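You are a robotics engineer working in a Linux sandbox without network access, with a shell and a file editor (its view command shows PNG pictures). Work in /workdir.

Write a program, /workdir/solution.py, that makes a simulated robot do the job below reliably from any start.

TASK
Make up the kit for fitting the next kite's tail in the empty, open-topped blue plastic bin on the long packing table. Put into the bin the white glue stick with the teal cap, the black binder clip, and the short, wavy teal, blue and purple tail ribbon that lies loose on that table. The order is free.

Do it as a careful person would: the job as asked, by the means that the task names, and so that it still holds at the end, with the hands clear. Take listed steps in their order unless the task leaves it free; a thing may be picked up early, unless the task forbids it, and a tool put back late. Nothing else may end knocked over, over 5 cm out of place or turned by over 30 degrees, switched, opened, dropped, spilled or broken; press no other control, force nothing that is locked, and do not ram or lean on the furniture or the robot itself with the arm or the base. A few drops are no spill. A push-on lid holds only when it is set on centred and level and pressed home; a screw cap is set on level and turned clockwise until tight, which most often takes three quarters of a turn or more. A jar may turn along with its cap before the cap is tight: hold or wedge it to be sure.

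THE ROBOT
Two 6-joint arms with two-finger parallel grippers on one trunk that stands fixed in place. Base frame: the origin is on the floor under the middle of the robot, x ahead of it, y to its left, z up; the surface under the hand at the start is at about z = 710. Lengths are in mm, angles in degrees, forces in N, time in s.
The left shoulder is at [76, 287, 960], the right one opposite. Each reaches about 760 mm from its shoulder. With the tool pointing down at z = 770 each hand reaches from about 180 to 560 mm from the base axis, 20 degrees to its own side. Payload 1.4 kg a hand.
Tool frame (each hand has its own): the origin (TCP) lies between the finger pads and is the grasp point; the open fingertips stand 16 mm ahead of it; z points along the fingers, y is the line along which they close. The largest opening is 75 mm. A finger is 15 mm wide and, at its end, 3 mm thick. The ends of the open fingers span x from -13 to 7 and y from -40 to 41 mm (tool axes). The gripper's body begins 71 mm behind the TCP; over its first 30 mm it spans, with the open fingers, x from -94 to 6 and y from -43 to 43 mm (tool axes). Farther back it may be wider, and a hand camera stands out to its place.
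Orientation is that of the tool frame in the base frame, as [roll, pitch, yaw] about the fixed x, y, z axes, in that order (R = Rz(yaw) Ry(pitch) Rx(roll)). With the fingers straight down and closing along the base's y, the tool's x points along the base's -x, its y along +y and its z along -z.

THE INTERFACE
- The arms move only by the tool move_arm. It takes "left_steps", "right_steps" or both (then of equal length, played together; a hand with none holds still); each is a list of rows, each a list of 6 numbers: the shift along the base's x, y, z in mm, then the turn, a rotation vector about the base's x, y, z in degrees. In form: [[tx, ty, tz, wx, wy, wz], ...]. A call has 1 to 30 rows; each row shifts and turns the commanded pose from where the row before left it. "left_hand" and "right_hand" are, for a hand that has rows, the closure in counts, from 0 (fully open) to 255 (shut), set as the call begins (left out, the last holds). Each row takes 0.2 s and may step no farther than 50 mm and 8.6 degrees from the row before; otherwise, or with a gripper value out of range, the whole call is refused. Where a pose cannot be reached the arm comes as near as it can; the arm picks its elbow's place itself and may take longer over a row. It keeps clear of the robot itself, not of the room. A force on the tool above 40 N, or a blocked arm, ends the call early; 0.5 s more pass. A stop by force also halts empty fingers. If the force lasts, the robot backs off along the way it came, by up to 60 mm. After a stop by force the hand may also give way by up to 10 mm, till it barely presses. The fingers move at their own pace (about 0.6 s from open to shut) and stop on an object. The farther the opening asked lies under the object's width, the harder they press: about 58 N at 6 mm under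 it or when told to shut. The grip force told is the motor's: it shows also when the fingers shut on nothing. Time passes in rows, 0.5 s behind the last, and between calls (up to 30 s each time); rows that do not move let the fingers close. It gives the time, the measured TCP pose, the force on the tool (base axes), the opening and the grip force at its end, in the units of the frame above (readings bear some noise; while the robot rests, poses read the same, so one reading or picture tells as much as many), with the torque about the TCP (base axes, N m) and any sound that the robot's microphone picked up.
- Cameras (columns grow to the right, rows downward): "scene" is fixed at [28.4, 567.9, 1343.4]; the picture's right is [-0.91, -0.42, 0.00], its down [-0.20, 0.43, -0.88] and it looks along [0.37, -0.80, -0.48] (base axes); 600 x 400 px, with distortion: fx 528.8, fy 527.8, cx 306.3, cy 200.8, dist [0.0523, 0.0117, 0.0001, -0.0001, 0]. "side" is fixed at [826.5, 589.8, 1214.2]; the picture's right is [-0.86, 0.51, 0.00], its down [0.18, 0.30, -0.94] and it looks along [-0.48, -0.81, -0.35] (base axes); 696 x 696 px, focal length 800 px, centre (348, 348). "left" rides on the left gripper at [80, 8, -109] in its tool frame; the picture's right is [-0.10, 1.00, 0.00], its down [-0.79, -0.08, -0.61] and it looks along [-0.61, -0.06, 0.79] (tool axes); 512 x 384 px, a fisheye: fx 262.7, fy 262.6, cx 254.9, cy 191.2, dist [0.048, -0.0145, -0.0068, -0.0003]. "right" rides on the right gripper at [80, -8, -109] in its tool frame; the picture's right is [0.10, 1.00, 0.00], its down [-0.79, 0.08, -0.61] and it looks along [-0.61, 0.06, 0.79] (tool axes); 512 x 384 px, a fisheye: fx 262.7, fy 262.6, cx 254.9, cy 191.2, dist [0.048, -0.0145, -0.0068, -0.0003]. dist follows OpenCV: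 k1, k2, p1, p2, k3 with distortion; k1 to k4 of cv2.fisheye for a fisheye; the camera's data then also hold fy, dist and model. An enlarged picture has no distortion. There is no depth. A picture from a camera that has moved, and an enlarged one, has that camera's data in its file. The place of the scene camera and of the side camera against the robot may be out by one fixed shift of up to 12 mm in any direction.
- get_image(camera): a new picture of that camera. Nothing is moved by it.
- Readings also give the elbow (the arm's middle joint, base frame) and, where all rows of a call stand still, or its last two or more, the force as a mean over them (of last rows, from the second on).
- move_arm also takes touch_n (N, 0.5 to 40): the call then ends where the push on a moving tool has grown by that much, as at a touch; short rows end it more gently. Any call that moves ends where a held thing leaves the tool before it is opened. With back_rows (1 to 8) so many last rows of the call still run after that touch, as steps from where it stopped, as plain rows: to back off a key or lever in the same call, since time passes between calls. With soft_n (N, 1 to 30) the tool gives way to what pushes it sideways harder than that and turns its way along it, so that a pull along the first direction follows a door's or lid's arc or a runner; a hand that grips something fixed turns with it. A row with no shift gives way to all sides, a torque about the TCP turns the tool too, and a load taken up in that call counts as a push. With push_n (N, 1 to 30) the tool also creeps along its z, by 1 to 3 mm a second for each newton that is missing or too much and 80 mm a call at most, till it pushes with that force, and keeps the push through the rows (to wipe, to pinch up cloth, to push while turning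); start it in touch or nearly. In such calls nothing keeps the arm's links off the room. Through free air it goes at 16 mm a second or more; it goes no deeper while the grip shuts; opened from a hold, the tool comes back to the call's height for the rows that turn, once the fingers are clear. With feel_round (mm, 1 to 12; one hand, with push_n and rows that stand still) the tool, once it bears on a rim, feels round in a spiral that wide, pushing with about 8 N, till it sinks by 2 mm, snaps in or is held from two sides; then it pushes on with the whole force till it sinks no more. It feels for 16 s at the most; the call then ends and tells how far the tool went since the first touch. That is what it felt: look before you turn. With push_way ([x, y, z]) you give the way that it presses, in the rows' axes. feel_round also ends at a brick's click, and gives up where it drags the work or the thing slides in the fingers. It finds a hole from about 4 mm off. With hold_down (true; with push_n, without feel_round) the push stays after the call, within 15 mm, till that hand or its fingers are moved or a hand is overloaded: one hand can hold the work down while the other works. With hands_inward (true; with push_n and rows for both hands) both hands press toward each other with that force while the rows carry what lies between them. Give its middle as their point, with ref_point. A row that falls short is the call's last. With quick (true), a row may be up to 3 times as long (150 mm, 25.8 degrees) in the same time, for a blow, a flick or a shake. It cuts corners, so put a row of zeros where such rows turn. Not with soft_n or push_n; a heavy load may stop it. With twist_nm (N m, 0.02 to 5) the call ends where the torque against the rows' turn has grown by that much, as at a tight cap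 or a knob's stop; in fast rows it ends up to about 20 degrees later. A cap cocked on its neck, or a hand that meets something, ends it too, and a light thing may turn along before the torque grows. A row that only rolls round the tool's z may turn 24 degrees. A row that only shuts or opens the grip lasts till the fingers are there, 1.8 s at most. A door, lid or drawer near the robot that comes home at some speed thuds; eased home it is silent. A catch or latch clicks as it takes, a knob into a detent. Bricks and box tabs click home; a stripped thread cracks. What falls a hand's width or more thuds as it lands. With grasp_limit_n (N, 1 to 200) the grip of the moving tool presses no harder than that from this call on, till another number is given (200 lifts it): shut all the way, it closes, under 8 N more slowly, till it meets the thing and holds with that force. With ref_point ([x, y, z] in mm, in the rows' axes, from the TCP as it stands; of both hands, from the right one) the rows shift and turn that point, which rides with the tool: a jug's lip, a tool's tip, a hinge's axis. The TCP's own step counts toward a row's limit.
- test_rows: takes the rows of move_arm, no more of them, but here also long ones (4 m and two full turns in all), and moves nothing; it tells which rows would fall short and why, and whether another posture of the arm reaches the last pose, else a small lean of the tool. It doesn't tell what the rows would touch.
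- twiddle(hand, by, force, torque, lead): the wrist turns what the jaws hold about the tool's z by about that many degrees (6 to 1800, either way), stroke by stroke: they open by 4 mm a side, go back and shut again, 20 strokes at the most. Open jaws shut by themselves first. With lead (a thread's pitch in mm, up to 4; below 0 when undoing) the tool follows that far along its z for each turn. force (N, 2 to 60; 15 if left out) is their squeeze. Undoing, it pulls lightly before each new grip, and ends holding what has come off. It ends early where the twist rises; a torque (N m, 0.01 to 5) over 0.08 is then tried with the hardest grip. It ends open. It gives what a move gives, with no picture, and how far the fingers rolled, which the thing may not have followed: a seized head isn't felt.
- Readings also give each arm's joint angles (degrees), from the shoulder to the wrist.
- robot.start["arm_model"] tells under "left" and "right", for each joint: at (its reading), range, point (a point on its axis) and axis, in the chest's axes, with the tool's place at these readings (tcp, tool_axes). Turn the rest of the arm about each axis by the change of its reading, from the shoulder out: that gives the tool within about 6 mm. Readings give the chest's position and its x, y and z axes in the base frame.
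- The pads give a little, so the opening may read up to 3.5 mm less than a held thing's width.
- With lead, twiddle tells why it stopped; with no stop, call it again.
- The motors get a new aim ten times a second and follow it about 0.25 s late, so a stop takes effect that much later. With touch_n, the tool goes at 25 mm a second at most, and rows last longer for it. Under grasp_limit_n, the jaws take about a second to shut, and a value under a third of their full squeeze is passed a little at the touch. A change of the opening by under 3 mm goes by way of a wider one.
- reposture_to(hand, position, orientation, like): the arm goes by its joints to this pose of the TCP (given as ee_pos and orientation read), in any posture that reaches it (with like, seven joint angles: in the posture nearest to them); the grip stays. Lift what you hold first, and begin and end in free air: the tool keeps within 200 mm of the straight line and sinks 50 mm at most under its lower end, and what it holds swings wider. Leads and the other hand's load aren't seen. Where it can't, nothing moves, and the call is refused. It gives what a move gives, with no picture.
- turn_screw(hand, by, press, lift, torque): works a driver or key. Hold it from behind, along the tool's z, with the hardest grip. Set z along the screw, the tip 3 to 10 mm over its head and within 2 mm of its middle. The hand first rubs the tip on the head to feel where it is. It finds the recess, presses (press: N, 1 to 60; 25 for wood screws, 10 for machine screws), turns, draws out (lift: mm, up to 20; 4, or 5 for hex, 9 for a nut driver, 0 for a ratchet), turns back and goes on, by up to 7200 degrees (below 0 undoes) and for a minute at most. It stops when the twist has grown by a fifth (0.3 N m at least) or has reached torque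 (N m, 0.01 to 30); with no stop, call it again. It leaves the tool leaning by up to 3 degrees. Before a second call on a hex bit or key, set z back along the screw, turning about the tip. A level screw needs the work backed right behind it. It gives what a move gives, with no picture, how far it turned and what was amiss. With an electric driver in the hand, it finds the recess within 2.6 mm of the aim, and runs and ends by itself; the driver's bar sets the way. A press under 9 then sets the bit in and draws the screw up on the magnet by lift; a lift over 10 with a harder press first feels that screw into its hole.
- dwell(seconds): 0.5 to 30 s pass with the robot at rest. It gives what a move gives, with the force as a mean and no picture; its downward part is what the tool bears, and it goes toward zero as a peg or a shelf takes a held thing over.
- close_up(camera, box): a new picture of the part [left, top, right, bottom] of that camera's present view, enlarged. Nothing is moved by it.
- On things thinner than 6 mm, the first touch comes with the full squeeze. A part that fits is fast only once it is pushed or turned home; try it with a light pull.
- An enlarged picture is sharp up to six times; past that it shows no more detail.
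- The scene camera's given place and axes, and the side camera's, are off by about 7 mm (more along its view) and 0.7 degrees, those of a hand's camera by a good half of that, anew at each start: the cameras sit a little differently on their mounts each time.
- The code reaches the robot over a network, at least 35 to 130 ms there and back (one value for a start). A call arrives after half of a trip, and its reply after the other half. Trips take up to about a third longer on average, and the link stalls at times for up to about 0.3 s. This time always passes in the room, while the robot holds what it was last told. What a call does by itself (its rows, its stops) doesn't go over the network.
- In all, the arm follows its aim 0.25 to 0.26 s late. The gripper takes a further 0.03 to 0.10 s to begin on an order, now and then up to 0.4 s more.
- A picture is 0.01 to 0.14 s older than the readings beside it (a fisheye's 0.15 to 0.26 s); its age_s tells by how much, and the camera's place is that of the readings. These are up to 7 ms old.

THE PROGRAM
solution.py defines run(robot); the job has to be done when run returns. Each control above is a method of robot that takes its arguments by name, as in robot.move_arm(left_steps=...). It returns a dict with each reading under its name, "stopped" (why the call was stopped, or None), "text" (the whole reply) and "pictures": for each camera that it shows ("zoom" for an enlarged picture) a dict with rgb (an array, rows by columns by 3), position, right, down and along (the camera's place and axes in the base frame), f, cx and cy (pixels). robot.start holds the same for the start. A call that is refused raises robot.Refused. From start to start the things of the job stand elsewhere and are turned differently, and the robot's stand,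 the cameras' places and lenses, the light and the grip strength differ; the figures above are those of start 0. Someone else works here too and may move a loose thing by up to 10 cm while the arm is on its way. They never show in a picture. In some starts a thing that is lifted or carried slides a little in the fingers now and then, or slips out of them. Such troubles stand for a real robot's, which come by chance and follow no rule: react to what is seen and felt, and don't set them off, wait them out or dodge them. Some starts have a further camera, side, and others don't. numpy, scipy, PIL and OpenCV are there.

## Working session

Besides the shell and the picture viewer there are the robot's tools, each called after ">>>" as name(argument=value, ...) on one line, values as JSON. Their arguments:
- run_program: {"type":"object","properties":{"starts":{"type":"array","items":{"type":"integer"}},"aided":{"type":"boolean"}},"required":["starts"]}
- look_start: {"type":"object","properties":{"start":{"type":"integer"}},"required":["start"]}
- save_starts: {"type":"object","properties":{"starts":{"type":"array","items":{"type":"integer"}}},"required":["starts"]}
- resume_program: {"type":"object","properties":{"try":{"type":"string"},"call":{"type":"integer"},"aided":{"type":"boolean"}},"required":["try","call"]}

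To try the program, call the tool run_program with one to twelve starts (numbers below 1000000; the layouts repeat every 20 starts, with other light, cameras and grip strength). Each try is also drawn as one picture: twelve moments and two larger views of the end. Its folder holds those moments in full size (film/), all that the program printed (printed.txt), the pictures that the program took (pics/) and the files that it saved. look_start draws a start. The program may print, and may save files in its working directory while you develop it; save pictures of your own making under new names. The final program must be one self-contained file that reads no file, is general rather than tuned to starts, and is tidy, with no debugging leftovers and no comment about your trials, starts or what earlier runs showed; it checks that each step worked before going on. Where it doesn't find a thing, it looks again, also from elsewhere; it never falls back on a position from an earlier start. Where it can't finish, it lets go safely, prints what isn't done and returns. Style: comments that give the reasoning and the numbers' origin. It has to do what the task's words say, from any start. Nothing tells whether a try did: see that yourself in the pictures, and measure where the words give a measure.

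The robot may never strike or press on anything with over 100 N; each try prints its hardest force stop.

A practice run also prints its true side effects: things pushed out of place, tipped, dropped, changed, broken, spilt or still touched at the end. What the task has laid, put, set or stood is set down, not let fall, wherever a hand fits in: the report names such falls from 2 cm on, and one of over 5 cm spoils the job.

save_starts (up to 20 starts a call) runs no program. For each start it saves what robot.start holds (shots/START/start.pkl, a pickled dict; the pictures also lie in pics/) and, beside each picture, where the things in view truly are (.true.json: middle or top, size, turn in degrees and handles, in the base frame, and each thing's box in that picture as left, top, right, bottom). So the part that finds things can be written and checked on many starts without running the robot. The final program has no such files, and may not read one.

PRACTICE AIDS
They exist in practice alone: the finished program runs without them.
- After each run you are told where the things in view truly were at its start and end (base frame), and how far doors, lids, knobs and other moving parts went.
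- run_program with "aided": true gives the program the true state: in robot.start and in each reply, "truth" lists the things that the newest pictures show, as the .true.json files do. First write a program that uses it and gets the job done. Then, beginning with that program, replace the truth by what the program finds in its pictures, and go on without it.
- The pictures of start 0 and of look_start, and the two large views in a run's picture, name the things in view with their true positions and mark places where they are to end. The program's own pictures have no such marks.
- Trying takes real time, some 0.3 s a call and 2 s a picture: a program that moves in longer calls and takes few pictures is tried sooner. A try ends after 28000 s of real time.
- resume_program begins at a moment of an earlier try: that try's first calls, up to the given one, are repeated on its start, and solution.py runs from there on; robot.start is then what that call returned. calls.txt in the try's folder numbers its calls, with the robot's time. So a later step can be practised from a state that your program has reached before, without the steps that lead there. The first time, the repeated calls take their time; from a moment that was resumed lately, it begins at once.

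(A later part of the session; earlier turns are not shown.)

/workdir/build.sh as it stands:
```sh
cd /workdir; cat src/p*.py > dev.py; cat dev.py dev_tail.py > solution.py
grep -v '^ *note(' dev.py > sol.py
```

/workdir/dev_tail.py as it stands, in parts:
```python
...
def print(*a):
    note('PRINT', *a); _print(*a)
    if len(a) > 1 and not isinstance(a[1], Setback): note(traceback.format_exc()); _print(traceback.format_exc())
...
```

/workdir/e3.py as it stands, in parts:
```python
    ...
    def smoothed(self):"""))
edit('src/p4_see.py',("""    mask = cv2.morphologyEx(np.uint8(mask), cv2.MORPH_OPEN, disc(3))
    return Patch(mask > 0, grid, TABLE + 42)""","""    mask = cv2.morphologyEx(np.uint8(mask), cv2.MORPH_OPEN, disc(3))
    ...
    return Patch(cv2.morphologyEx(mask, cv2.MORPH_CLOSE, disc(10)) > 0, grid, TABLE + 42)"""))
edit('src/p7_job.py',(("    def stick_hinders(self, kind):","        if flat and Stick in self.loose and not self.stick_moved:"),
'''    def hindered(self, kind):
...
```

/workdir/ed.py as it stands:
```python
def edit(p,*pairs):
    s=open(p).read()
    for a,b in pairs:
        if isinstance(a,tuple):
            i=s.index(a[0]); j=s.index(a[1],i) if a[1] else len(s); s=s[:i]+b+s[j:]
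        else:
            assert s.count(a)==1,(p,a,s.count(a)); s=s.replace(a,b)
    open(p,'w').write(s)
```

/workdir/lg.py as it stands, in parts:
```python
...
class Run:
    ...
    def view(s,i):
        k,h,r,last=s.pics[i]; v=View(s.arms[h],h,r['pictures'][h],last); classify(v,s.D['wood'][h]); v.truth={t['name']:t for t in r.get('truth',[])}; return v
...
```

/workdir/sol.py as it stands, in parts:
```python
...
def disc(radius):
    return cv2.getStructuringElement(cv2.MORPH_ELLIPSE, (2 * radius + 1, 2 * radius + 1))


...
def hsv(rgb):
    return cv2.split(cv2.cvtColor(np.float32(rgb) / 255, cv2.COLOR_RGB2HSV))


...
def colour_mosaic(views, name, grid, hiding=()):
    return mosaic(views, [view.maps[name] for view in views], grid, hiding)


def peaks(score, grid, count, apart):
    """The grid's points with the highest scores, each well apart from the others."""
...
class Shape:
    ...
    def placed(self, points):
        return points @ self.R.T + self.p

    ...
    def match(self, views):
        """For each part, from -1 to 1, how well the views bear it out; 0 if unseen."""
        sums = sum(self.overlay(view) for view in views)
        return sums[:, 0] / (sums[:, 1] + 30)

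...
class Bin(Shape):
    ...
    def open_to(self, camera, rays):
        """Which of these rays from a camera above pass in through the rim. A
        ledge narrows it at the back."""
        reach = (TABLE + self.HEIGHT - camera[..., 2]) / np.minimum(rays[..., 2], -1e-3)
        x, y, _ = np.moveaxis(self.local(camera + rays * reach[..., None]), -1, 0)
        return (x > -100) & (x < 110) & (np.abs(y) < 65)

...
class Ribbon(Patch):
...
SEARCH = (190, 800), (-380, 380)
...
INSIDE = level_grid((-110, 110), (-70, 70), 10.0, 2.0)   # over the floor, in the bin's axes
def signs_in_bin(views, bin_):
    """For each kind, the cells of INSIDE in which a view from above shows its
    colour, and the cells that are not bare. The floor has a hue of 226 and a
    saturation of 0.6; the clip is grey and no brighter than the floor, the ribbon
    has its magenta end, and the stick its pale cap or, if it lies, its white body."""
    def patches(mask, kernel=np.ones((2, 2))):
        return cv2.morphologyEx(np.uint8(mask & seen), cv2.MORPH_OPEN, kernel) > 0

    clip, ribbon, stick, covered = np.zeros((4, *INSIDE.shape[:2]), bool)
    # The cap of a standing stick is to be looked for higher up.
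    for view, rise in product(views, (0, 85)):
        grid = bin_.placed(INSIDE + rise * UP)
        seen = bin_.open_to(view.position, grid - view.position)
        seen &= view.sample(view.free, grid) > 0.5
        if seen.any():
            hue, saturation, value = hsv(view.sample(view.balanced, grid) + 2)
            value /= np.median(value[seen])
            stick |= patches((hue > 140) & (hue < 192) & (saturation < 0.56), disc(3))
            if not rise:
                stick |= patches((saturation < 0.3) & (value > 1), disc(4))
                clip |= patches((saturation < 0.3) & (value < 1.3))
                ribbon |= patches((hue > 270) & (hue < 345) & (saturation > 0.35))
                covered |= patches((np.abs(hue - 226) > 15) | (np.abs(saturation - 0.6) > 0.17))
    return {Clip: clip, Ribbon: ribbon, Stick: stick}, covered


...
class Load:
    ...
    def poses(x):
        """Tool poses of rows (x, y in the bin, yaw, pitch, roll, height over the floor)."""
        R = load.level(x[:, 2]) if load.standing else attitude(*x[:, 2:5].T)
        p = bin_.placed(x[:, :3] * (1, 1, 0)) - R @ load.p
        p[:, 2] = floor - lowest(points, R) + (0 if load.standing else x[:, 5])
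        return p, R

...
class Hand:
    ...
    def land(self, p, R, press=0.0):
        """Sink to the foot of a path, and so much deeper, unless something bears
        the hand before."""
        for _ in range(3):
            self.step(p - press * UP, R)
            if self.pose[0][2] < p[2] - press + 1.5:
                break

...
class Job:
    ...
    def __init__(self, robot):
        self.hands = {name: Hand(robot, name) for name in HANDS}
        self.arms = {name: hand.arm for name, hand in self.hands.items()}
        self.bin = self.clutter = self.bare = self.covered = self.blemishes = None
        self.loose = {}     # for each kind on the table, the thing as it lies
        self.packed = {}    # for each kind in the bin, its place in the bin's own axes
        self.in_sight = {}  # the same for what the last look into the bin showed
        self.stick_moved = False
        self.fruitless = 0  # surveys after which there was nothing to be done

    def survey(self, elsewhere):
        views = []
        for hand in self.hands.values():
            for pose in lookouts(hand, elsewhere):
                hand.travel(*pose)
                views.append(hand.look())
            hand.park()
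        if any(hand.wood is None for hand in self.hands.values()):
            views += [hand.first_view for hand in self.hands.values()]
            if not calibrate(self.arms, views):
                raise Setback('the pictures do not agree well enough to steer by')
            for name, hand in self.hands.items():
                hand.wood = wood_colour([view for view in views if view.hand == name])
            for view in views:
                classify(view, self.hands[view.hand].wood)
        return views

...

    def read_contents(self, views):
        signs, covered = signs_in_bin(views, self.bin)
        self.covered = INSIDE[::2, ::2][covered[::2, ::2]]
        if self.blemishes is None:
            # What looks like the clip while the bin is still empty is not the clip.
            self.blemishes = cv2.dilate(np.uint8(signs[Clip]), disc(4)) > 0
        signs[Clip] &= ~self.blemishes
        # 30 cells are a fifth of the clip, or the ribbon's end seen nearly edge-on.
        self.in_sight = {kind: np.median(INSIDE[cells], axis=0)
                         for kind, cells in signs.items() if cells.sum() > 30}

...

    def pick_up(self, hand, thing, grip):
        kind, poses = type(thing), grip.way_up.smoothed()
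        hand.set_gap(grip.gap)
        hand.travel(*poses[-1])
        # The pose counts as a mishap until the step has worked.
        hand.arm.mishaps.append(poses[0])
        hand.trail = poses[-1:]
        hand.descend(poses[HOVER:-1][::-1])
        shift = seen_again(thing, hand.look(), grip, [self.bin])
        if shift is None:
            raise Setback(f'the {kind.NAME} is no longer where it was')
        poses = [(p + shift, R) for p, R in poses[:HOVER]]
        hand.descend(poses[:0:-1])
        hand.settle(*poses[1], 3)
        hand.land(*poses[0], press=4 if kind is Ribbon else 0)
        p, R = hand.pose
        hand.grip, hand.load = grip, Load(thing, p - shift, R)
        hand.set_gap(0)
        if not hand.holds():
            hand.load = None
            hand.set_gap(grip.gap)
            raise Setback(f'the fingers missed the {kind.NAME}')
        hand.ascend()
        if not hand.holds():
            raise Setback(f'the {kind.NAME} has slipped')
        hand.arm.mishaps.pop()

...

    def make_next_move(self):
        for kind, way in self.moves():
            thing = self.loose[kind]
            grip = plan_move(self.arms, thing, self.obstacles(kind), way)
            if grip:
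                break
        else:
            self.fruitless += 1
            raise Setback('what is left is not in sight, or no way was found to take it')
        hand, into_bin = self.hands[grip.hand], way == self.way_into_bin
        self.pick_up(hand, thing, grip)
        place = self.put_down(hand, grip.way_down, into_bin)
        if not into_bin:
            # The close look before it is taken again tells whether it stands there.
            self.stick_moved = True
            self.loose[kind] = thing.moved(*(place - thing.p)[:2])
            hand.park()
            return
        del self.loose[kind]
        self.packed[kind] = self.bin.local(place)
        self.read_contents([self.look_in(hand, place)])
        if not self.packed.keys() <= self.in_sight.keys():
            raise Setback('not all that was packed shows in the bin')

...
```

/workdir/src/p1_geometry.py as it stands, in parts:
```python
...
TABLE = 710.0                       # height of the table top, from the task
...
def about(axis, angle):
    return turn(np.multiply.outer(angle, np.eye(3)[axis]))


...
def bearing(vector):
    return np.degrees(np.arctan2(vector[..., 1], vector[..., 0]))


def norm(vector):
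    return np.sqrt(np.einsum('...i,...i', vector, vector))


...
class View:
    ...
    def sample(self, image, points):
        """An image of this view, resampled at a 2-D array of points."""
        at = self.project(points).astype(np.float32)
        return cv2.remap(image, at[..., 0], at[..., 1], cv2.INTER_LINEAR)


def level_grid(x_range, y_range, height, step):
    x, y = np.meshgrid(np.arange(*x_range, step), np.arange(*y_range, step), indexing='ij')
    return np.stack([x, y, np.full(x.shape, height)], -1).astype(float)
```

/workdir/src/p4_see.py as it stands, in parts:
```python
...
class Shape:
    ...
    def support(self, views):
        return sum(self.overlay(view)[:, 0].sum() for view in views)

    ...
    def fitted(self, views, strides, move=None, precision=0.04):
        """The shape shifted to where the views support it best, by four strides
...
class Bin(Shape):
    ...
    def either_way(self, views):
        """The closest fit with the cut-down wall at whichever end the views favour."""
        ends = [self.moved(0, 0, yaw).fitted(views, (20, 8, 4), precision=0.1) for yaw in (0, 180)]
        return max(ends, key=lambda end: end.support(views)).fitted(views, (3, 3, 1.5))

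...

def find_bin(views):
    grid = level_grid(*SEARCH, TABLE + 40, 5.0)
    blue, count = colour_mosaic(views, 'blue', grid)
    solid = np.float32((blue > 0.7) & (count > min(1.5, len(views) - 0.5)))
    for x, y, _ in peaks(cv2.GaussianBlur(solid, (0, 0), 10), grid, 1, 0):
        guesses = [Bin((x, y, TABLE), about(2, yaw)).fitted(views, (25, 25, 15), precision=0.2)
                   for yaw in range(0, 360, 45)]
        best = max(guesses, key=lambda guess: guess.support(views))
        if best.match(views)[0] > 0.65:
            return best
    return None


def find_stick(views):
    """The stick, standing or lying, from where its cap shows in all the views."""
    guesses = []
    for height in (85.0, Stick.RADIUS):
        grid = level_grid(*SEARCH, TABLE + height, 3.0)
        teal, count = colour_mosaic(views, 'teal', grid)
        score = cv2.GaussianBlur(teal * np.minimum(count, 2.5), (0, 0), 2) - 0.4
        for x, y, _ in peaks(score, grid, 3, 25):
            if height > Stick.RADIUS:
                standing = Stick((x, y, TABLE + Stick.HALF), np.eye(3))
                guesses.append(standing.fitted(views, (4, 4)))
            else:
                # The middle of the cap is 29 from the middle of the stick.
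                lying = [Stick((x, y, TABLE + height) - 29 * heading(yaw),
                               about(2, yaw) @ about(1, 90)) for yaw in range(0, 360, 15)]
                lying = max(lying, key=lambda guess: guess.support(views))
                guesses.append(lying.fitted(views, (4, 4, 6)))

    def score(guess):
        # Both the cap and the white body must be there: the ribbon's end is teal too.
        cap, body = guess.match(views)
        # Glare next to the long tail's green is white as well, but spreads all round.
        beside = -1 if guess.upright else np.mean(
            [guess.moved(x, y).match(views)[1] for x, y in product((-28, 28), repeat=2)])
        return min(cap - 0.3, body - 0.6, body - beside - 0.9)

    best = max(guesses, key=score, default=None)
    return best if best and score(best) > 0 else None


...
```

View /workdir/view/s.png

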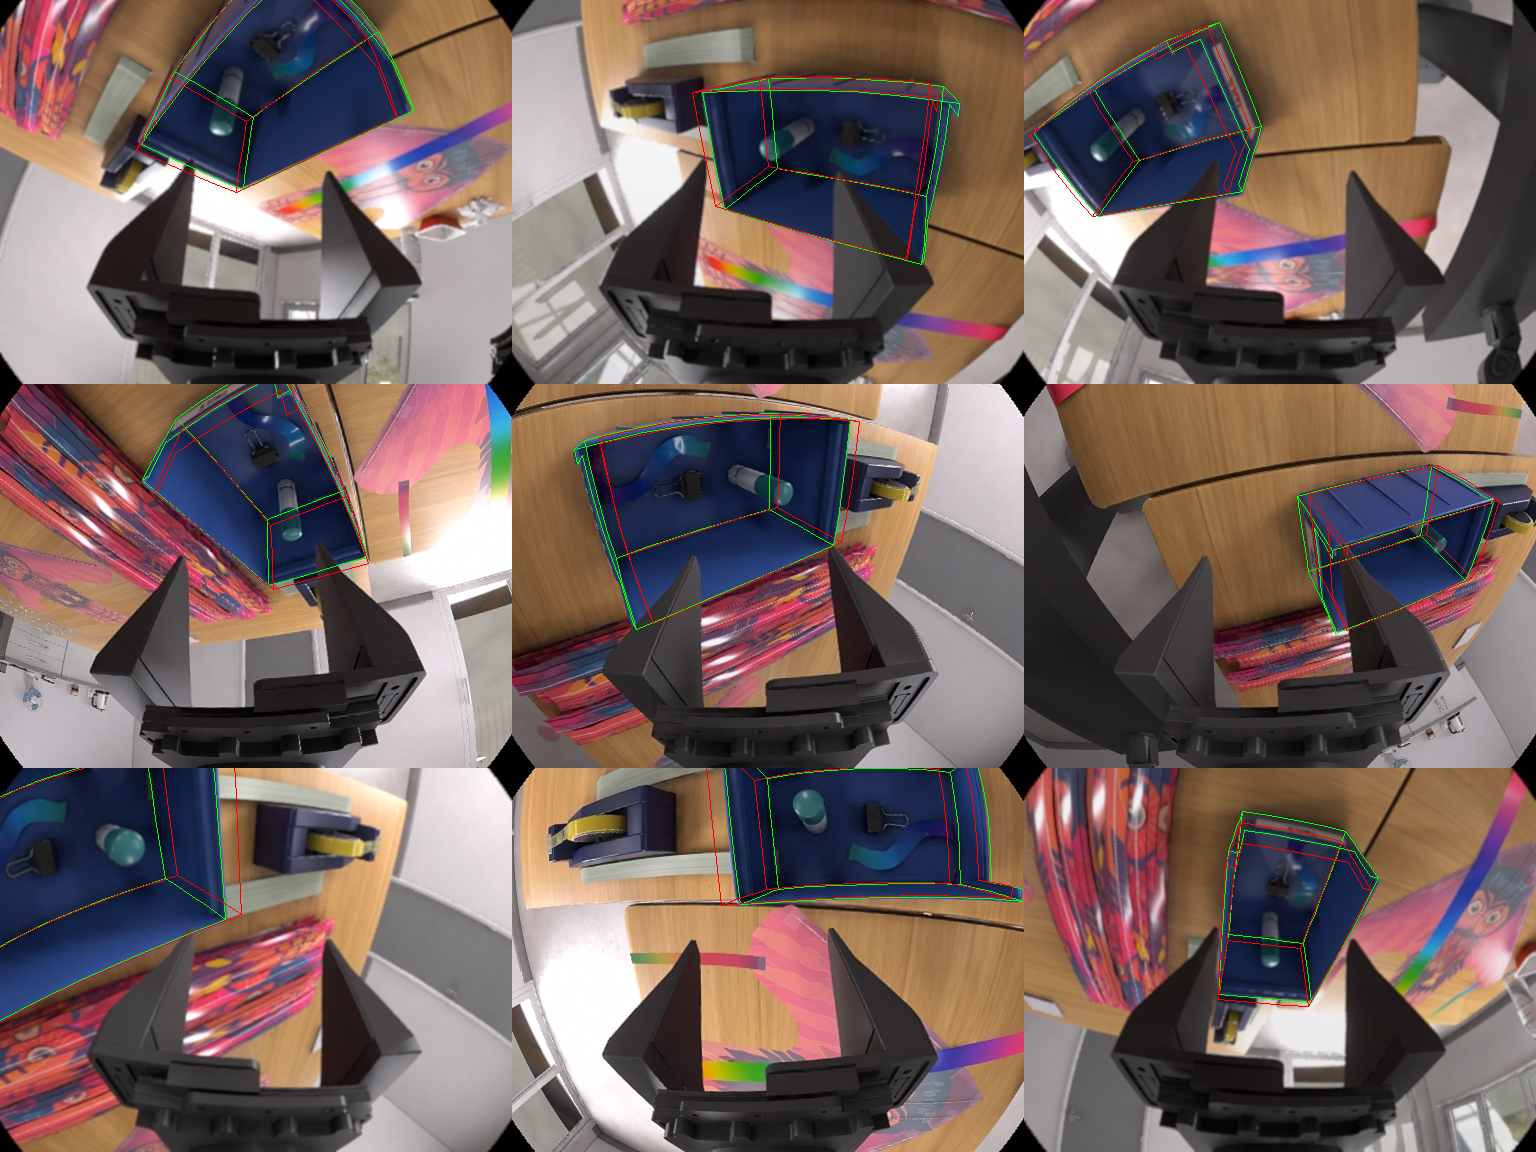

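```bash
cd /workdir; cat > t48.py <<'EOF'
from lg import *
import re,time
tags=[d.split('/')[-1] for d in sorted(glob.glob('runs/01[3-9]_*')+glob.glob('runs/02*_*'))][int(sys.argv[1])::2]
def cands(views):
    grid = level_grid(*SEARCH, TABLE + 40, 5.0)
    blue, count = colour_mosaic(views, 'blue', grid)
    solid = np.float32((blue > 0.7) & (count > min(1.5, len(views) - 0.5)))
    return [p[:2].round() for p in peaks(cv2.GaussianBlur(solid, (0, 0), 10), grid, 3, 130)]
for t in tags:
    try: r=Run(t)
    except Exception as e: continue
    first=None
    for l in open(r.dir+'/notes.txt'):
        m=re.match(r'\[\d+\|p(\d+)\] stock \[([^\]]*)\]',l)
        if not m: continue
        k=int(m[1]); p=np.array(m[2].split(),float)
        if first is None: first=p
        V=[r.view(i) for i in range(k-13,k-1)]
        print(t,k,(p-first)[:2],'peaks',[(c-first[:2]).round() for c in cands(V)],flush=True)
EOF
export OMP_NUM_THREADS=1; (python3 t48.py 0 > o1.txt 2>&1 &  python3 t48.py 1 > o2.txt 2>&1; wait); cat o1.txt o2.txt | sed 's/array//g; s/\.\]/]/g; s/\.,/,/g' | awk '{ $1=$1; print }' | sort | cut -c1-110 | awk 'NR%1==0' | python3 -c "
import sys,re,numpy as np
rows=[]
for l in sys.stdin:
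    n=re.findall(r'-?\d+\.?\d*',l.split(' ',1)[1]); 
    try: v=list(map(float,n)); rows.append((np.hypot(v[3],v[4]),np.hypot(v[1],v[2]),l.strip()))
    except: print(l)
rows.sort(); print(len(rows)); print(np.percentile([r[0] for r in rows],[50,75,90]))
for r in rows[-14:]: print(r[2])
print()
for r in sorted(rows,key=lambda r:r[1])[-5:]: print(r[2])
"
```

```text
99
[33.52610923 56.514263   75.28282536]
017_start49 92 [ 0.1 -0.5] peaks [([62, 25]), ([-62, -15]), ([188, -15])]
018_start43 91 [ 0.6 -0.5] peaks [([62, 26]), ([-58, -24]), ([192, 31])]
017_start41 148 [2.5 2.5] peaks [([ 63, -25]), ([-62, 15]), ([183, 25])]
017_start41 134 [2. 1.9] peaks [([ 73, -15]), ([-52, 25]), ([183, -85])]
020_start76 49 [0.3 0.4] peaks [([78, 7]), ([208, 7]), ([-52, -8])]
014_start44 14 [0. 0] peaks [([134, -9]), ([4, 1]), ([-126, 6])]
019_start44 14 [0. 0] peaks [([134, -10]), ([4, 0]), ([-126, 5])]
019_start44 66 [1. 1.4] peaks [([134, -15]), ([ 4, -10]), ([ 68, -130])]
020_start73 14 [0. 0] peaks [([146, -3]), ([16, -8]), ([-114, -3])]
020_start75 14 [0. 0] peaks [([145, -25]), ([ 15, -15]), ([-105, 35])]
014_start48 37 [-0.5 0.7] peaks [([191, -6]), ([61, -2]), ([-69, 8])]
014_start48 14 [0. 0] peaks [([191, -16]), ([61, -6]), ([-69, 4])]
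019_start48 14 [0. 0] peaks [([191, -16]), ([61, -6]), ([-69, 4])]
020_start76 66 [15.9 1.3] peaks [([208, 12]), ([ -2, -13]), ([93, 77])]

017_start41 44 [2.1 2.3] peaks [([23, -0]), ([153, -15]), ([-107, 10])]
017_start41 148 [2.5 2.5] peaks [([ 63, -25]), ([-62, 15]), ([183, 25])]
017_start41 120 [3.1 1.9] peaks [([ 58, -15]), ([-72, -5]), ([183, -55])]
019_start48 32 [-10.4 0.9] peaks [([41, -1]), ([171, -11]), ([-89, 4])]
020_start76 66 [15.9 1.3] peaks [([208, 12]), ([ -2, -13]), ([93, 77])]
```

```bash
cd /workdir; python3 - <<'EOF'
from ed import edit
edit('src/p4_see.py',
(("def find_bin(views):","def find_stick"),'''def find_bin(views):
    """The bin, either way round. It may be well off the bluest spot, because its
    tall walls and the tape dispenser behind it smear the blue outward."""
    grid = level_grid(*SEARCH, TABLE + 40, 5.0)
    blue, count = colour_mosaic(views, 'blue', grid)
    solid = np.float32((blue > 0.7) & (count > min(1.5, len(views) - 0.5)))
    guesses = [Bin((x, y, TABLE), about(2, yaw)).fitted(views, (25, 25, 15), precision=0.2)
               for x, y, _ in peaks(cv2.GaussianBlur(solid, (0, 0), 10), grid, 3, 130)
               for yaw in range(0, 180, 45)]
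    if not guesses:
        return None
    best = max(guesses, key=lambda guess: guess.support(views))
    best = best.fitted(views, (15, 15, 8), precision=0.1)
    return best if best.match(views)[0] > 0.65 else None


'''))
EOF
sh build.sh; cat > t49.py <<'EOF'
from lg import *
import re,time
tags=[d.split('/')[-1] for d in sorted(glob.glob('runs/01[3-9]_*')+glob.glob('runs/02*_*'))][int(sys.argv[1])::2]
for t in tags:
    try: r=Run(t)
    except Exception as e: continue
    first=None
    for l in open(r.dir+'/notes.txt'):
        m=re.match(r'\[\d+\|p(\d+)\] stock \[([^\]]*)\] (\S+)',l)
        if not m: continue
        k=int(m[1]); p=np.array(m[2].split(),float); yaw=float(m[3])
        V=[r.view(i) for i in range(k-13,k+1)]; t0=time.time()
        f=find_bin(V[:12]); t1=time.time()-t0
        if f is None: print(t,k,'NONE'); continue
        e=f.either_way(V)
        if first is None: first=e.p
        print(t,k,'%.1f %.1f %.1f %.1f %.1f %.2f %.0f'%(norm(f.p-e.p),norm(e.p-p),norm(e.p-first),(bearing(e.R[:,0])-yaw+180)%360-180,e.support(V)/Bin(p,about(2,yaw)).support(V)*100-100,f.match(V[:12])[0],t1),flush=True)
EOF
export OMP_NUM_THREADS=1; (python3 t49.py 0 > o1.txt 2>&1 &  python3 t49.py 1 > o2.txt 2>&1; wait); cat o1.txt o2.txt | python3 -c "
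import sys,numpy as np
L=[l.split() for l in sys.stdin]; print([l for l in L if len(l)!=9]); L=[l for l in L if len(l)==9]
A=np.array([l[2:] for l in L],float); print(len(A)); print(np.percentile(np.abs(A),[0,50,90,100],axis=0).round(2))
for l,a in zip(L,A):
    if a[0]>8 or a[1]>3 or a[2]>4 or abs(a[3])>2: print(l)
"
```

```text
Still running in the background as job /tmp/bash_jobs.1000/0698460e3887 (pid 14626).
```

```bash
cat /tmp/bash_jobs.1000/0698460e3887/stdout /tmp/bash_jobs.1000/0698460e3887/stderr
```

```text
[]
99
[[ 0.1   0.    0.    0.    0.    0.74  4.  ]
 [ 0.8   0.2   0.5   0.1   0.    0.9   9.  ]
 [ 1.6   0.6   1.72  0.3   0.    0.93 11.  ]
 [ 2.6  14.7   3.7   1.2   6.    0.95 13.  ]]
['019_start48', '14', '0.6', '10.1', '0.0', '-0.9', '3.4', '0.92', '10']
['020_start76', '66', '1.2', '14.7', '1.6', '-0.4', '6.0', '0.82', '7']
['014_start48', '14', '0.6', '9.9', '0.0', '-1.2', '3.2', '0.92', '7']
['014_start48', '37', '0.2', '8.6', '0.9', '-0.9', '3.1', '0.80', '8']
```

```bash
cd /workdir; cat > t50.py <<'EOF'
from lg import *
import re
tags=[d.split('/')[-1] for d in sorted(glob.glob('runs/01[3-9]_*')+glob.glob('runs/02*_*'))]
rows=[]
for t in tags:
    try: r=Run(t)
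    except Exception as e: continue
    N=open(r.dir+'/notes.txt').read()
    if 'FAULT Ribbon' in N or 'FAULT Stick' in N: continue
    L=N.split('\n'); packed=set(); b=None
    for i,l in enumerate(L):
        m=re.match(r'\[\d+\|p(\d+)\] in bin',l)
        if not m: continue
        k=int(m[1]); nx=L[i+1]
        s=re.search(r'stock \[([^\]]*)\] (\S+)',nx)
        if s: b=Bin(np.array(s[1].split(),float),about(2,float(s[2]))); idx=[k-1,k]
        else: idx=[k]; packed.add(nx.split()[2][:4])
        res=np.zeros((4,*INSIDE.shape[:2]),bool)
        for v in map(r.view,idx):
            grid=b.placed(INSIDE); seen=b.open_to(v.position,grid-v.position)&(v.sample(v.free,grid)>0.5)
            hue,sat,val=hsv(v.sample(v.balanced,grid)+2)
            P=lambda mask,kernel=np.ones((2,2)): cv2.morphologyEx(np.uint8(mask&seen),cv2.MORPH_OPEN,kernel)>0
            res[0]|=P((hue>270)&(hue<345)&(sat>0.35))
            res[1]|=P((hue>165)&(hue<208)&(sat>0.62))
            res[2]|=P((hue>165)&(hue<208)&(sat>0.7))
            res[3]|=P((hue>165)&(hue<212)&(sat>0.66),disc(1))
        rows.append((t,k,'ribb' in packed,'glue' in packed,'bind' in packed,*res.sum((1,2))))
for rb in (False,True):
  for gl in (False,True):
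    A=np.array([x[5:] for x in rows if x[2]==rb and x[3]==gl])
    if len(A): print('ribbon',rb,'stick',gl,len(A)); print(np.percentile(A,[0,5,50,95,100],axis=0).round())
print([x for x in rows if x[2] and x[5]<60]); print([x for x in rows if not x[2] and max(x[5:])>10])
EOF
python3 t50.py 2>&1 | sed 's/np.int64//g'
```

```text
ribbon False stick False 55
[[0. 0. 0. 0.]
 [0. 0. 0. 0.]
 [0. 0. 0. 0.]
 [0. 0. 0. 0.]
 [0. 0. 0. 0.]]
ribbon True stick False 39
[[  0.   0.   0.  15.]
 [ 97.  96.  67.  90.]
 [254. 207. 172. 229.]
 [345. 257. 235. 315.]
 [390. 264. 250. 325.]]
ribbon True stick True 29
[[  0.  18.  14.  23.]
 [ 10.  87.  66.  92.]
 [238. 194. 158. 212.]
 [306. 384. 330. 407.]
 [336. 399. 344. 414.]]
[('014_start48', 23, True, True, True, (25), (289), (203), (277)), ('020_start76', 35, True, False, True, (0), (264), (230), (317)), ('020_start76', 49, True, False, True, (0), (259), (237), (288)), ('020_start76', 52, True, True, True, (0), (392), (271), (387)), ('020_start76', 66, True, True, True, (0), (242), (169), (253))]
[]
```

```bash
cd /workdir; python3 - <<'EOF'
from ed import edit
edit('src/p4_see.py',
("""    saturation of 0.6; the clip is grey and no brighter than the floor, the ribbon
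    has its magenta end, and the stick its pale cap or, if it lies, its white body.\"\"\"""",
"""    saturation of 0.6. The clip is grey and no brighter than the floor, the ribbon has
    a magenta and a deep teal end, the stick a pale cap and, if it lies, a white body.\"\"\""""),
("""                ribbon |= patches((hue > 270) & (hue < 345) & (saturation > 0.35))
""","""                ribbon |= patches((hue > 270) & (hue < 345) & (saturation > 0.35))
                ribbon |= patches((hue > 165) & (hue < 212) & (saturation > 0.66), disc(1))
"""))
EOF
sh build.sh; awk 'length>100' sol.py; python3 - <<'EOF'
import sys; sys.argv=['x']
from lg import *
r=Run('020_start76'); b=Bin((537.5,-26.9,710),about(2,-172.93))
for i in (32,35,52): print({k.NAME:int(c.sum()) for k,c in signs_in_bin([r.view(i)],b)[0].items()})
EOF
```

```text
{'binder clip': 233, 'ribbon': 0, 'glue stick': 0}
{'binder clip': 198, 'ribbon': 322, 'glue stick': 0}
{'binder clip': 303, 'ribbon': 387, 'glue stick': 299}
```

>>> run_program(starts=[78,79,68,61,63,64])

```text
start 78: the program ran to its end; ended at 655 s after 338 calls; force stops 0; side effects: none; picture: runs/021_start78/film.png
truly, at the start (base frame, mm): glue stick middle [300.0, 32.0, 758.0], turned -160.0 degrees; bin marked TAILS middle [606.0, 0.0, 772.0], turned 92.0 degrees; binder clip middle [353.0, 38.0, 718.0], turned -16.0 degrees; curled ribbon middle [422.0, 89.0, 714.0]; kite rod middle [545.0, 274.0, 711.0]
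truly, at the end (base frame, mm): glue stick middle [597.0, 24.0, 762.0], turned -153.0 degrees; bin marked TAILS middle [606.0, 0.0, 772.0], turned 92.0 degrees; binder clip middle [614.0, -22.0, 723.0], turned 2.0 degrees; curled ribbon middle [615.0, -29.0, 719.0]; kite rod middle [497.0, 476.0, 711.0]; long rainbow tail middle [496.0, 390.0, 695.0]; kite rod middle [553.0, -510.0, 711.0]; kite rod middle [545.0, 274.0, 711.0]; kite rod middle [541.0, 521.0, 711.0]
Done: the binder clip, the ribbon and the glue stick are in the bin.

start 79: the program ran to its end; ended at 488 s after 264 calls; force stops 0; side effects: none; picture: runs/021_start79/film.png
truly, at the start (base frame, mm): glue stick middle [292.0, 96.0, 758.0], turned 105.0 degrees; bin marked TAILS middle [604.0, 34.0, 773.0], turned 93.0 degrees; binder clip middle [387.0, -34.0, 718.0], turned 96.0 degrees; curled ribbon middle [422.0, 89.0, 714.0]; packed kite middle [658.0, -305.0, 746.0]; packed kite middle [644.0, -246.0, 746.0]; packed kite middle [648.0, -305.0, 722.0], turned 90.0 degrees; kite rod middle [553.0, -510.0, 711.0]; packed kite middle [675.0, -304.0, 738.0], turned 90.0 degrees; packed kite middle [649.0, -187.0, 730.0], turned 90.0 degrees; packed kite middle [688.0, -247.0, 738.0], turned 90.0 degrees; packed kite middle [684.0, -187.0, 746.0]; packed kite middle [696.0, -304.0, 730.0], turned 90.0 degrees; packed kite middle [679.0, -188.0, 738.0], turned 90.0 degrees; packed kite middle [645.0, -131.0, 746.0]; packed kite middle [642.0, -130.0, 722.0], turned 90.0 degrees
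truly, at the end (base frame, mm): glue stick middle [543.0, 30.0, 763.0], turned 157.0 degrees; bin marked TAILS middle [604.0, 34.0, 773.0], turned 93.0 degrees; binder clip middle [665.0, 26.0, 723.0], turned 84.0 degrees; curled ribbon middle [612.0, 42.0, 719.0]; long rainbow tail middle [496.0, 390.0, 695.0]; kite rod middle [497.0, 476.0, 711.0]; kite rod middle [545.0, 273.0, 711.0]; kite rod middle [541.0, 520.0, 711.0]; kite rod middle [553.0, -510.0, 711.0]
truly, parts that move: tape reel turns from 0 (shut) to 360 (open) degrees: 0 at the start, 0 to 0 on the way, 0 at the end
Done: the binder clip, the ribbon and the glue stick are in the bin.

start 68: the program ran to its end; ended at 647 s after 328 calls; force stops 0; side effects: none; picture: runs/021_start68/film.png
truly, at the start (base frame, mm): glue stick middle [306.0, 30.0, 758.0], turned -92.0 degrees; bin marked TAILS middle [588.0, -36.0, 772.0], turned -90.0 degrees; binder clip middle [326.0, -62.0, 718.0], turned -42.0 degrees; curled ribbon middle [422.0, 39.0, 714.0]
truly, at the end (base frame, mm): glue stick middle [640.0, -34.0, 762.0], turned 125.0 degrees; bin marked TAILS middle [588.0, -36.0, 772.0], turned -90.0 degrees; binder clip middle [515.0, -58.0, 722.0], turned 90.0 degrees; curled ribbon middle [564.0, -30.0, 719.0]; kite rod middle [497.0, 426.0, 711.0]; long rainbow tail middle [496.0, 340.0, 695.0]; kite rod middle [541.0, 470.0, 711.0]; crumpled tissue middle [389.0, 662.0, 717.0]; kite rod middle [545.0, 223.0, 711.0]; kite rod middle [553.0, -560.0, 711.0]
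truly, parts that move: tape reel turns from 0 (shut) to 360 (open) degrees: 0 at the start, 0 to 0 on the way, 0 at the end
Setback: the binder clip is no longer where it was
Done: the binder clip, the ribbon and the glue stick are in the bin.

start 61: the program ran to its end; ended at 483 s after 268 calls; force stops 0; side effects: none; picture: runs/021_start61/film.png
truly, at the start (base frame, mm): glue stick middle [301.0, -31.0, 758.0], turned -37.0 degrees; bin marked TAILS middle [600.0, -83.0, 772.0], turned 81.0 degrees; binder clip middle [392.0, -148.0, 718.0], turned 146.0 degrees; curled ribbon middle [422.0, -11.0, 714.0]; kite rod middle [497.0, 376.0, 711.0]; long rainbow tail middle [496.0, 290.0, 695.0]; kite rod middle [541.0, 421.0, 711.0]; kite rod middle [545.0, 174.0, 711.0]; crumpled tissue middle [388.0, 612.0, 717.0]
truly, at the end (base frame, mm): glue stick middle [542.0, -69.0, 762.0], turned -79.0 degrees; bin marked TAILS middle [600.0, -83.0, 772.0], turned 81.0 degrees; binder clip middle [671.0, -76.0, 722.0], turned 92.0 degrees; curled ribbon middle [634.0, -118.0, 721.0]; kite rod middle [497.0, 376.0, 711.0]; crumpled tissue middle [388.0, 612.0, 717.0]; long rainbow tail middle [496.0, 290.0, 695.0]; kite rod middle [541.0, 421.0, 711.0]
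truly, parts that move: tape reel turns from 0 (shut) to 360 (open) degrees: 0 at the start, 0 to 0 on the way, 0 at the end
Done: the binder clip, the ribbon and the glue stick are in the bin.

start 63: the program ran to its end; ended at 489 s after 262 calls; force stops 0; side effects: none; picture: runs/021_start63/film.png
truly, at the start (base frame, mm): glue stick middle [339.0, 145.0, 758.0], turned 145.0 degrees; bin marked TAILS middle [604.0, 34.0, 773.0], turned 93.0 degrees; binder clip middle [354.0, -12.0, 718.0], turned 96.0 degrees; curled ribbon middle [422.0, 89.0, 714.0]; packed kite middle [658.0, -305.0, 746.0]; packed kite middle [644.0, -246.0, 746.0]; packed kite middle [648.0, -305.0, 722.0], turned 90.0 degrees; packed kite middle [675.0, -304.0, 738.0], turned 90.0 degrees; kite rod middle [553.0, -510.0, 711.0]; packed kite middle [649.0, -187.0, 730.0], turned 90.0 degrees; packed kite middle [664.0, -303.0, 714.0], turned 90.0 degrees; packed kite middle [688.0, -247.0, 738.0], turned 90.0 degrees; packed kite middle [684.0, -187.0, 746.0]; packed kite middle [696.0, -304.0, 730.0], turned 90.0 degrees; packed kite middle [679.0, -188.0, 738.0], turned 90.0 degrees; packed kite middle [645.0, -131.0, 746.0]
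truly, at the end (base frame, mm): glue stick middle [547.0, 32.0, 763.0], turned 151.0 degrees; bin marked TAILS middle [604.0, 35.0, 773.0], turned 93.0 degrees; binder clip middle [596.0, 68.0, 723.0], turned -1.0 degrees; curled ribbon middle [637.0, 66.0, 720.0]; long rainbow tail middle [496.0, 390.0, 695.0]; kite rod middle [497.0, 476.0, 711.0]; kite rod middle [545.0, 273.0, 711.0]; kite rod middle [541.0, 520.0, 711.0]; kite rod middle [553.0, -510.0, 711.0]
Done: the binder clip, the ribbon and the glue stick are in the bin.

start 64: the program ran to its end; ended at 529 s after 265 calls; force stops 0; side effects: none; picture: runs/021_start64/film.png
truly, at the start (base frame, mm): glue stick middle [390.0, 28.0, 758.0], turned 129.0 degrees; bin marked TAILS middle [663.0, -7.0, 773.0], turned 92.0 degrees; binder clip middle [358.0, -46.0, 718.0], turned -93.0 degrees; curled ribbon middle [472.0, 39.0, 714.0]; kite rod middle [595.0, 224.0, 711.0]
truly, at the end (base frame, mm): glue stick middle [643.0, 3.0, 763.0], turned 141.0 degrees; bin marked TAILS middle [663.0, -6.0, 773.0], turned 92.0 degrees; binder clip middle [726.0, 26.0, 723.0], turned 5.0 degrees; curled ribbon middle [673.0, -31.0, 716.0]; kite rod middle [547.0, 426.0, 711.0]; long rainbow tail middle [546.0, 340.0, 695.0]; crumpled tissue middle [438.0, 662.0, 717.0]
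truly, parts that move: tape reel turns from 0 (shut) to 360 (open) degrees: 0 at the start, 0 to 0 on the way, 0 at the end
Setback: the right arm was stopped: stopped in row 4 (right hand): the held thing left the tool; the commanded pose is now the measured one
Done: the binder clip, the ribbon and the glue stick are in the bin.
```

```bash
cd /workdir; cat runs/021_start64/notes.txt; grep -h "plan\|PRINT" runs/021_start78/notes.txt
```

```text
[30|p12] calibration 0.32 1064 1358
[36|p14] in bin ('bind', 0) ('ribb', 0) ('glue', 0)
[36|p14] stock [661.9 -21.9 710. ] 0.66 ('bind', [339.0, -53.0, 717.0], -6, False) ('ribb', [470.0, 29.0, 714.0], False, False) ('glue', [390.0, 20.0, 758.0], 0, np.True_)
[36|p14] worth binder clip 19.60 23.60
[36|p14] plan binder clip right [336. -54. 733.][-6. 10.  8.] 56 22.30 True [670. -60. 750.][ 99.   1. -37.] 9.70
[51|p15] refit [0.56] [0.71] [3.2 1.7 0. ] [2.3 1.6 0. ] 1.98 -0.80
[51|p15] shift [2.3 1.6 0. ]
[55|p15] closed 31.40 [0.6 1.5 0.1]
[72|p16] bin 0.88 0.89 [ 2.1 -2.7  0. ]
[73|p16] PRINT Setback: the right arm was stopped: stopped in row 4 (right hand): the held thing left the tool; the commanded pose is now the measured one
[111|p30] in bin ('bind', 257) ('ribb', 0) ('glue', 0)
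[111|p30] stock [662.4 -21.3 710. ] 0.73 ('ribb', [471.0, 29.0, 714.0], False, False) ('glue', [391.0, 21.0, 758.0], 0, np.True_)
[111|p30] worth ribbon 22.02 23.60
[111|p30] plan ribbon right [461.  37. 727.][63. 10.  0.] 44 16.42 True [650. -55. 749.][ 90.  13. -30.] 9.09
[129|p31] overlap 0.88 1.00
[129|p31] shift [-1.7  0.9  0. ]
[135|p31] closed 1.50 [ 0.2  2.1 -0.5]
[155|p32] bin 0.74 0.76 [ 1.3 -2.6  0. ]
[172|p32] down 1.50 [-0.   0.4 -1.7]
[194|p33] in bin ('bind', 178) ('ribb', 477) ('glue', 0)
[194|p33] packed ribbon [657.8 -51.4 733.5]
[194|p33] plan glue stick right [386.  21. 789.][ 0. 42.  0.] 62 47.50 True [641. -13. 794.][12. 42. -0.] 19.79
[209|p34] refit [0.84, 0.94] [0.87, 0.94] [ 1.2 -0.4  0. ] [0.65, -0.42, 0.0] 0.00 -0.55
[209|p34] shift [0.65, -0.42, 0.0]
[213|p34] closed 23.40 [-0.4 -0.5 -1.1]
[230|p35] bin 0.98 0.93 [10.3  3.3  0. ]
[245|p35] down 23.40 [-0.6 -0.1 -3. ]
[265|p36] in bin ('bind', 203) ('ribb', 550) ('glue', 359)
[265|p36] packed glue stick [645.6 -11.7 760.9]
[265|p36] PRINT Done: the binder clip, the ribbon and the glue stick are in the bin.
[265|p36] cpu 109.24
[36|p14] plan ribbon right [413.  77. 727.][48. 10. -0.] 44 30.14 True [601. -69. 745.][ 91.   3. -23.] 16.87
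[120|p17] plan glue stick right [299.  18. 790.][40. 20.  0.] 62 21.07 False [288. 198. 790.][40. 20.  0.] 16.70
[190|p18] plan binder clip right [348.   6. 729.][69. 10. -0.] 56 62.57 True [606. -69. 745.][ 90.   3. -24.] 16.50
[261|p21] plan glue stick right [288. 198. 789.][60. 42.  0.] 62 28.52 True [606.  -8. 794.][70. 42.  0.] 20.34
[338|p24] PRINT Done: the binder clip, the ribbon and the glue stick are in the bin.
```

```bash
cd /workdir; python3 lg.py 021_start64 53 76 | cut -c1-330; python3 lg.py 021_start64 p 16 29 30
```

```text
53 r 4 t 151.5 [338.1 -52.8 744.4] [-6 10  8] lag [0.7 1.4 2.9] [ 0.  -0.1  0.2] m 60 F [-1. -2.  2.] gap 56.3  
54 r 4 t 152.9 [338.3 -52.1 733.2] [-6 10  8] lag [0.7 2.  3.4] [ 0.1 -0.1  0.2] m 60 F [-0. -1.  2.] gap 56.3  
55 r 2 t 154.7 [339.3 -51.2 733. ] [-6 10  8] lag [1.7 3.  3.3] [ 0.3 -0.4  0.1] m 60 F [-2. -1.  3.] gap 31.4  
    [55|p15] closed 31.40 [0.6 1.5 0.1]
56 r 4 t 156.1 [337.5 -53.5 743.6] [-6 10  8] lag [-3.2 -1.4 -6.2] [-0.6  0.7 -0. ] m 60 F [ 2.  2. -2.] gap 31.4  
57 r 4 t 157.5 [340.3 -51.6 756.8] [-6 10  8] lag [-2.9 -1.5 -7. ] [-0.6  0.8 -0.2] m 61 F [ 0.  2. -3.] gap 31.4  
58 r 4 t 158.9 [338.9 -52.3 770.3] [-6 10  8] lag [ 0.9  1.4 -4.2] [-0.3  0.3  0. ] m 61 F [ 2.  1. -1.] gap 31.4  
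59 r 4 t 160.3 [336.3 -55.  780.5] [-6 10  8] lag [-3.5 -3.  -6.9] [-1.   1.   0.1] m 61 F [ 0.  2. -2.] gap 31.4  
60 r 4 t 161.7 [337.7 -53.3 792.6] [-6 10  8] lag [-3.1 -2.6 -6.7] [-0.7  0.8  0.2] m 62 F [-0. -0. -3.] gap 31.4  
61 r 4 t 163.1 [338.3 -53.  804.3] [-6 10  8] lag [-2.7 -2.7 -6.8] [-0.7  0.8  0.3] m 63 F [-1.  1. -3.] gap 31.4  
62 r 4 t 164.5 [339.3 -51.8 816.1] [-6 10  8] lag [-1.8 -1.7 -7. ] [-0.7  0.8  0.2] m 61 F [ 0.  1. -2.] gap 31.4  
63 r 4 t 165.9 [337.6 -53.2 828.2] [-6 10  8] lag [-2.9 -2.7 -7.1] [-0.8  1.1  0.2] m 58 F [ 0. -0. -3.] gap 31.5  
64 r 4 t 167.4 [339.5 -51.3 840.6] [-6 10  8] lag [-1.4 -1.2 -6.7] [-0.7  0.9  0.2] m 56 F [ 3.  0. -1.] gap 31.5  
65 r 4 t 168.8 [338.3 -52.4 851.2] [-6 10  8] lag [-1.9 -1.5 -8. ] [-0.8  1.   0.1] m 53 F [ 0.  0. -2.] gap 31.5  
66 r 4 t 170.2 [337.9 -52.7 864. ] [-6 10  8] lag [-2.3 -1.7 -7.9] [-0.8  1.   0.1] m 51 F [ 0. -0. -2.] gap 31.5  
67 r 4 t 171.6 [338.7 -52.3 876.7] [-6 10  8] lag [-1.5 -1.2 -7.5] [-0.8  0.9  0. ] m 48 F [ 1. -1. -2.] gap 31.5  
68 r 4 t 173.0 [337.8 -53.  888.3] [-6 10  8] lag [-1.6 -1.3 -7.9] [-0.8  1.   0. ] m 45 F [ 2.  0. -2.] gap 31.5  
69 r 4 t 174.4 [337.7 -53.1 901.1] [-6 10  8] lag [-1.  -0.8 -7.3] [-0.8  0.9  0. ] m 43 F [ 0. -1. -3.] gap 31.5  
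70 r 4 t 175.8 [336.4 -54.  913. ] [-6 10  8] lag [-1.  -0.8 -7.4] [-0.8  1.  -0.1] m 40 F [ 1. -0. -1.] gap 31.5  
71 r 24 t 181.4 [673.2 -48.4 921.8] [102  11 -43] lag [-1.3  3.   4.9] [ 0.4 -0.2  0. ] m 10 F [-1.  0. -0.] gap 30.9  
72 get_image {'camera': 'right'}
    [72|p16] bin 0.88 0.89 [ 2.1 -2.7  0. ]
73 r 4 t 183.7 [672.3 -49.5 907.1] [101  10 -42] lag [-1.1  3.2  6.9] [ 0.4 -0.5  0.4] m 11 F [-0. -0.  0.] gap 0.0 stopped in row 4 (right hand): the held thing left the tool; the commanded pose is now the measured one ['heard: thud', 'stopped in row 4 (right hand): the held thing left the tool; the commanded pose is now the me
    [73|p16] PRINT Setback: the right arm was stopped: stopped in row 4 (right hand): the held thing left the tool; the commanded pose is now the measured one
74 r 4 t 185.1 [672.7 -48.6 921.1] [101  11 -43] lag [-0.9  3.6  3.7] [-0.  -0.4  0.4] m 8 F [-4. -2. -0.] gap 0.0  
75 r 2 t 186.1 [672.8 -48.6 921.2] [101  11 -43] lag [-0.8  3.6  3.8] [-0.  -0.4  0.4] m 8 F [-4. -2. -2.] gap 0.0  
76 r 2 t 187.5 [673.5 -48.6 928.2] [101  11 -43] lag [-0.2  3.6 10.9] [ 0.3 -0.8  0.4] m 7 F [-6. -3. -2.] gap 74.6  
```

View /workdir/view/s.png

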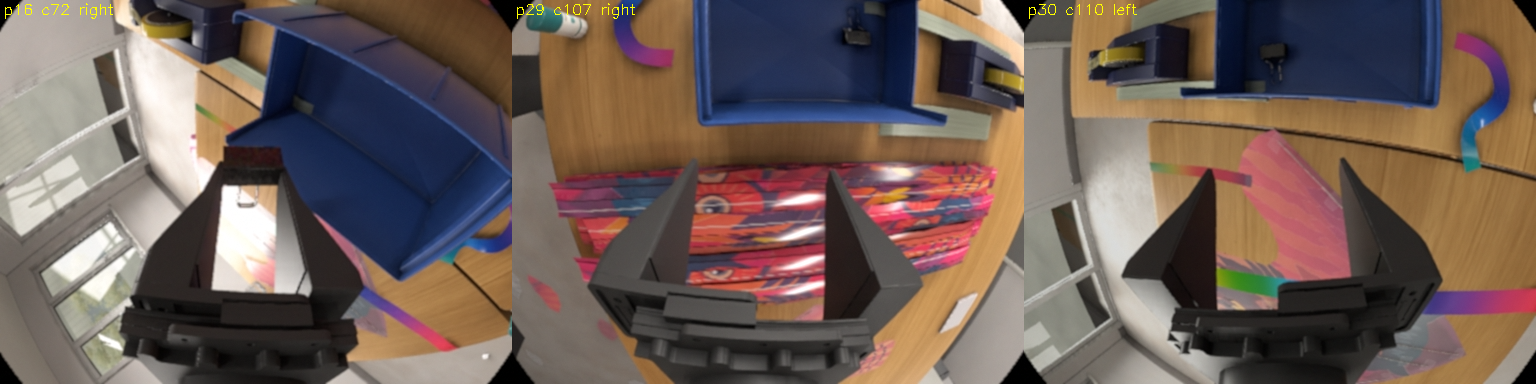

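```bash
cd /workdir; python3 - <<'EOF'
from ed import edit
edit('src/p7_job.py',
(("        self.bin = self.clutter = self.bare","        self.loose = {}     #"),
"""        self.bin = self.clutter = self.bare = None   # on the table
        self.covered = self.blemishes = None         # on the bin's floor
"""),
("""        self.stick_moved = False
""","""        self.stick_moved = False
"""),
("""    def survey(self, elsewhere):
""","""    def survey(self, elsewhere):
        \"\"\"Views of the table from both hands. The first survey also calibrates the arms.\"\"\"
"""),
("""    def pick_up(self, hand, thing, grip):
""","""    def pick_up(self, hand, thing, grip):
        \"\"\"Come down over the thing, look at it again, grip it and lift it to free air.\"\"\"
"""),
("""    def make_next_move(self):
""","""    def make_next_move(self):
        \"\"\"Move one thing, by the first of the moves for which a way is found.\"\"\"
"""),
("""    def read_contents(self, views):
""","""    def read_contents(self, views):
        \"\"\"Take note of what these views from above show in the bin.\"\"\"
"""),
("""        hand.land(*poses[0], press=4 if kind is Ribbon else 0)
""","""        # The tips get under the ribbon's edges only if they bear on the table, with 2 N.
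        hand.land(*poses[0], press=4 if kind is Ribbon else 0)
"""))
EOF
sh build.sh; cp sol.py solution.py; awk 'length>100' solution.py; python3 -c "import ast;ast.parse(open('solution.py').read())"; grep -n "note(" solution.py; wc solution.py; md5sum solution.py; sed -n '/^class Job/,/def take_stock/p' solution.py
```

```text
 1733 10823 82466 solution.py
224d18af2b514002f99d820588ebf9d8  solution.py
class Job:
    """What is known of the table, and the steps that pack the kit."""

    def __init__(self, robot):
        self.hands = {name: Hand(robot, name) for name in HANDS}
        self.arms = {name: hand.arm for name, hand in self.hands.items()}
        self.bin = self.clutter = self.bare = None   # on the table
        self.covered = self.blemishes = None         # on the bin's floor
        self.loose = {}     # for each kind on the table, the thing as it lies
        self.packed = {}    # for each kind in the bin, its place in the bin's own axes
        self.in_sight = {}  # the same for what the last look into the bin showed
        self.stick_moved = False
        self.fruitless = 0  # surveys after which there was nothing to be done

    def survey(self, elsewhere):
        """Views of the table from both hands. The first survey also calibrates the arms."""
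        views = []
        for hand in self.hands.values():
            for pose in lookouts(hand, elsewhere):
                hand.travel(*pose)
                views.append(hand.look())
            hand.park()
        if any(hand.wood is None for hand in self.hands.values()):
            views += [hand.first_view for hand in self.hands.values()]
            if not calibrate(self.arms, views):
                raise Setback('the pictures do not agree well enough to steer by')
            for name, hand in self.hands.items():
                hand.wood = wood_colour([view for view in views if view.hand == name])
            for view in views:
                classify(view, self.hands[view.hand].wood)
        return views

    def look_in(self, hand, spot):
        hand.travel(*plan_look_in(hand.first_view, self.bin, spot))
        view = hand.look()
        hand.park()
        return view

    def read_contents(self, views):
        """Take note of what these views from above show in the bin."""
        signs, covered = signs_in_bin(views, self.bin)
        self.covered = INSIDE[::2, ::2][covered[::2, ::2]]
        if self.blemishes is None:
            # What looks like the clip while the bin is still empty is not the clip.
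            self.blemishes = cv2.dilate(np.uint8(signs[Clip]), disc(4)) > 0
        signs[Clip] &= ~self.blemishes
        # 30 cells are a fifth of the clip, or the ribbon's end seen nearly edge-on.
        self.in_sight = {kind: np.median(INSIDE[cells], axis=0)
                         for kind, cells in signs.items() if cells.sum() > 30}

    def take_stock(self, elsewhere):
```

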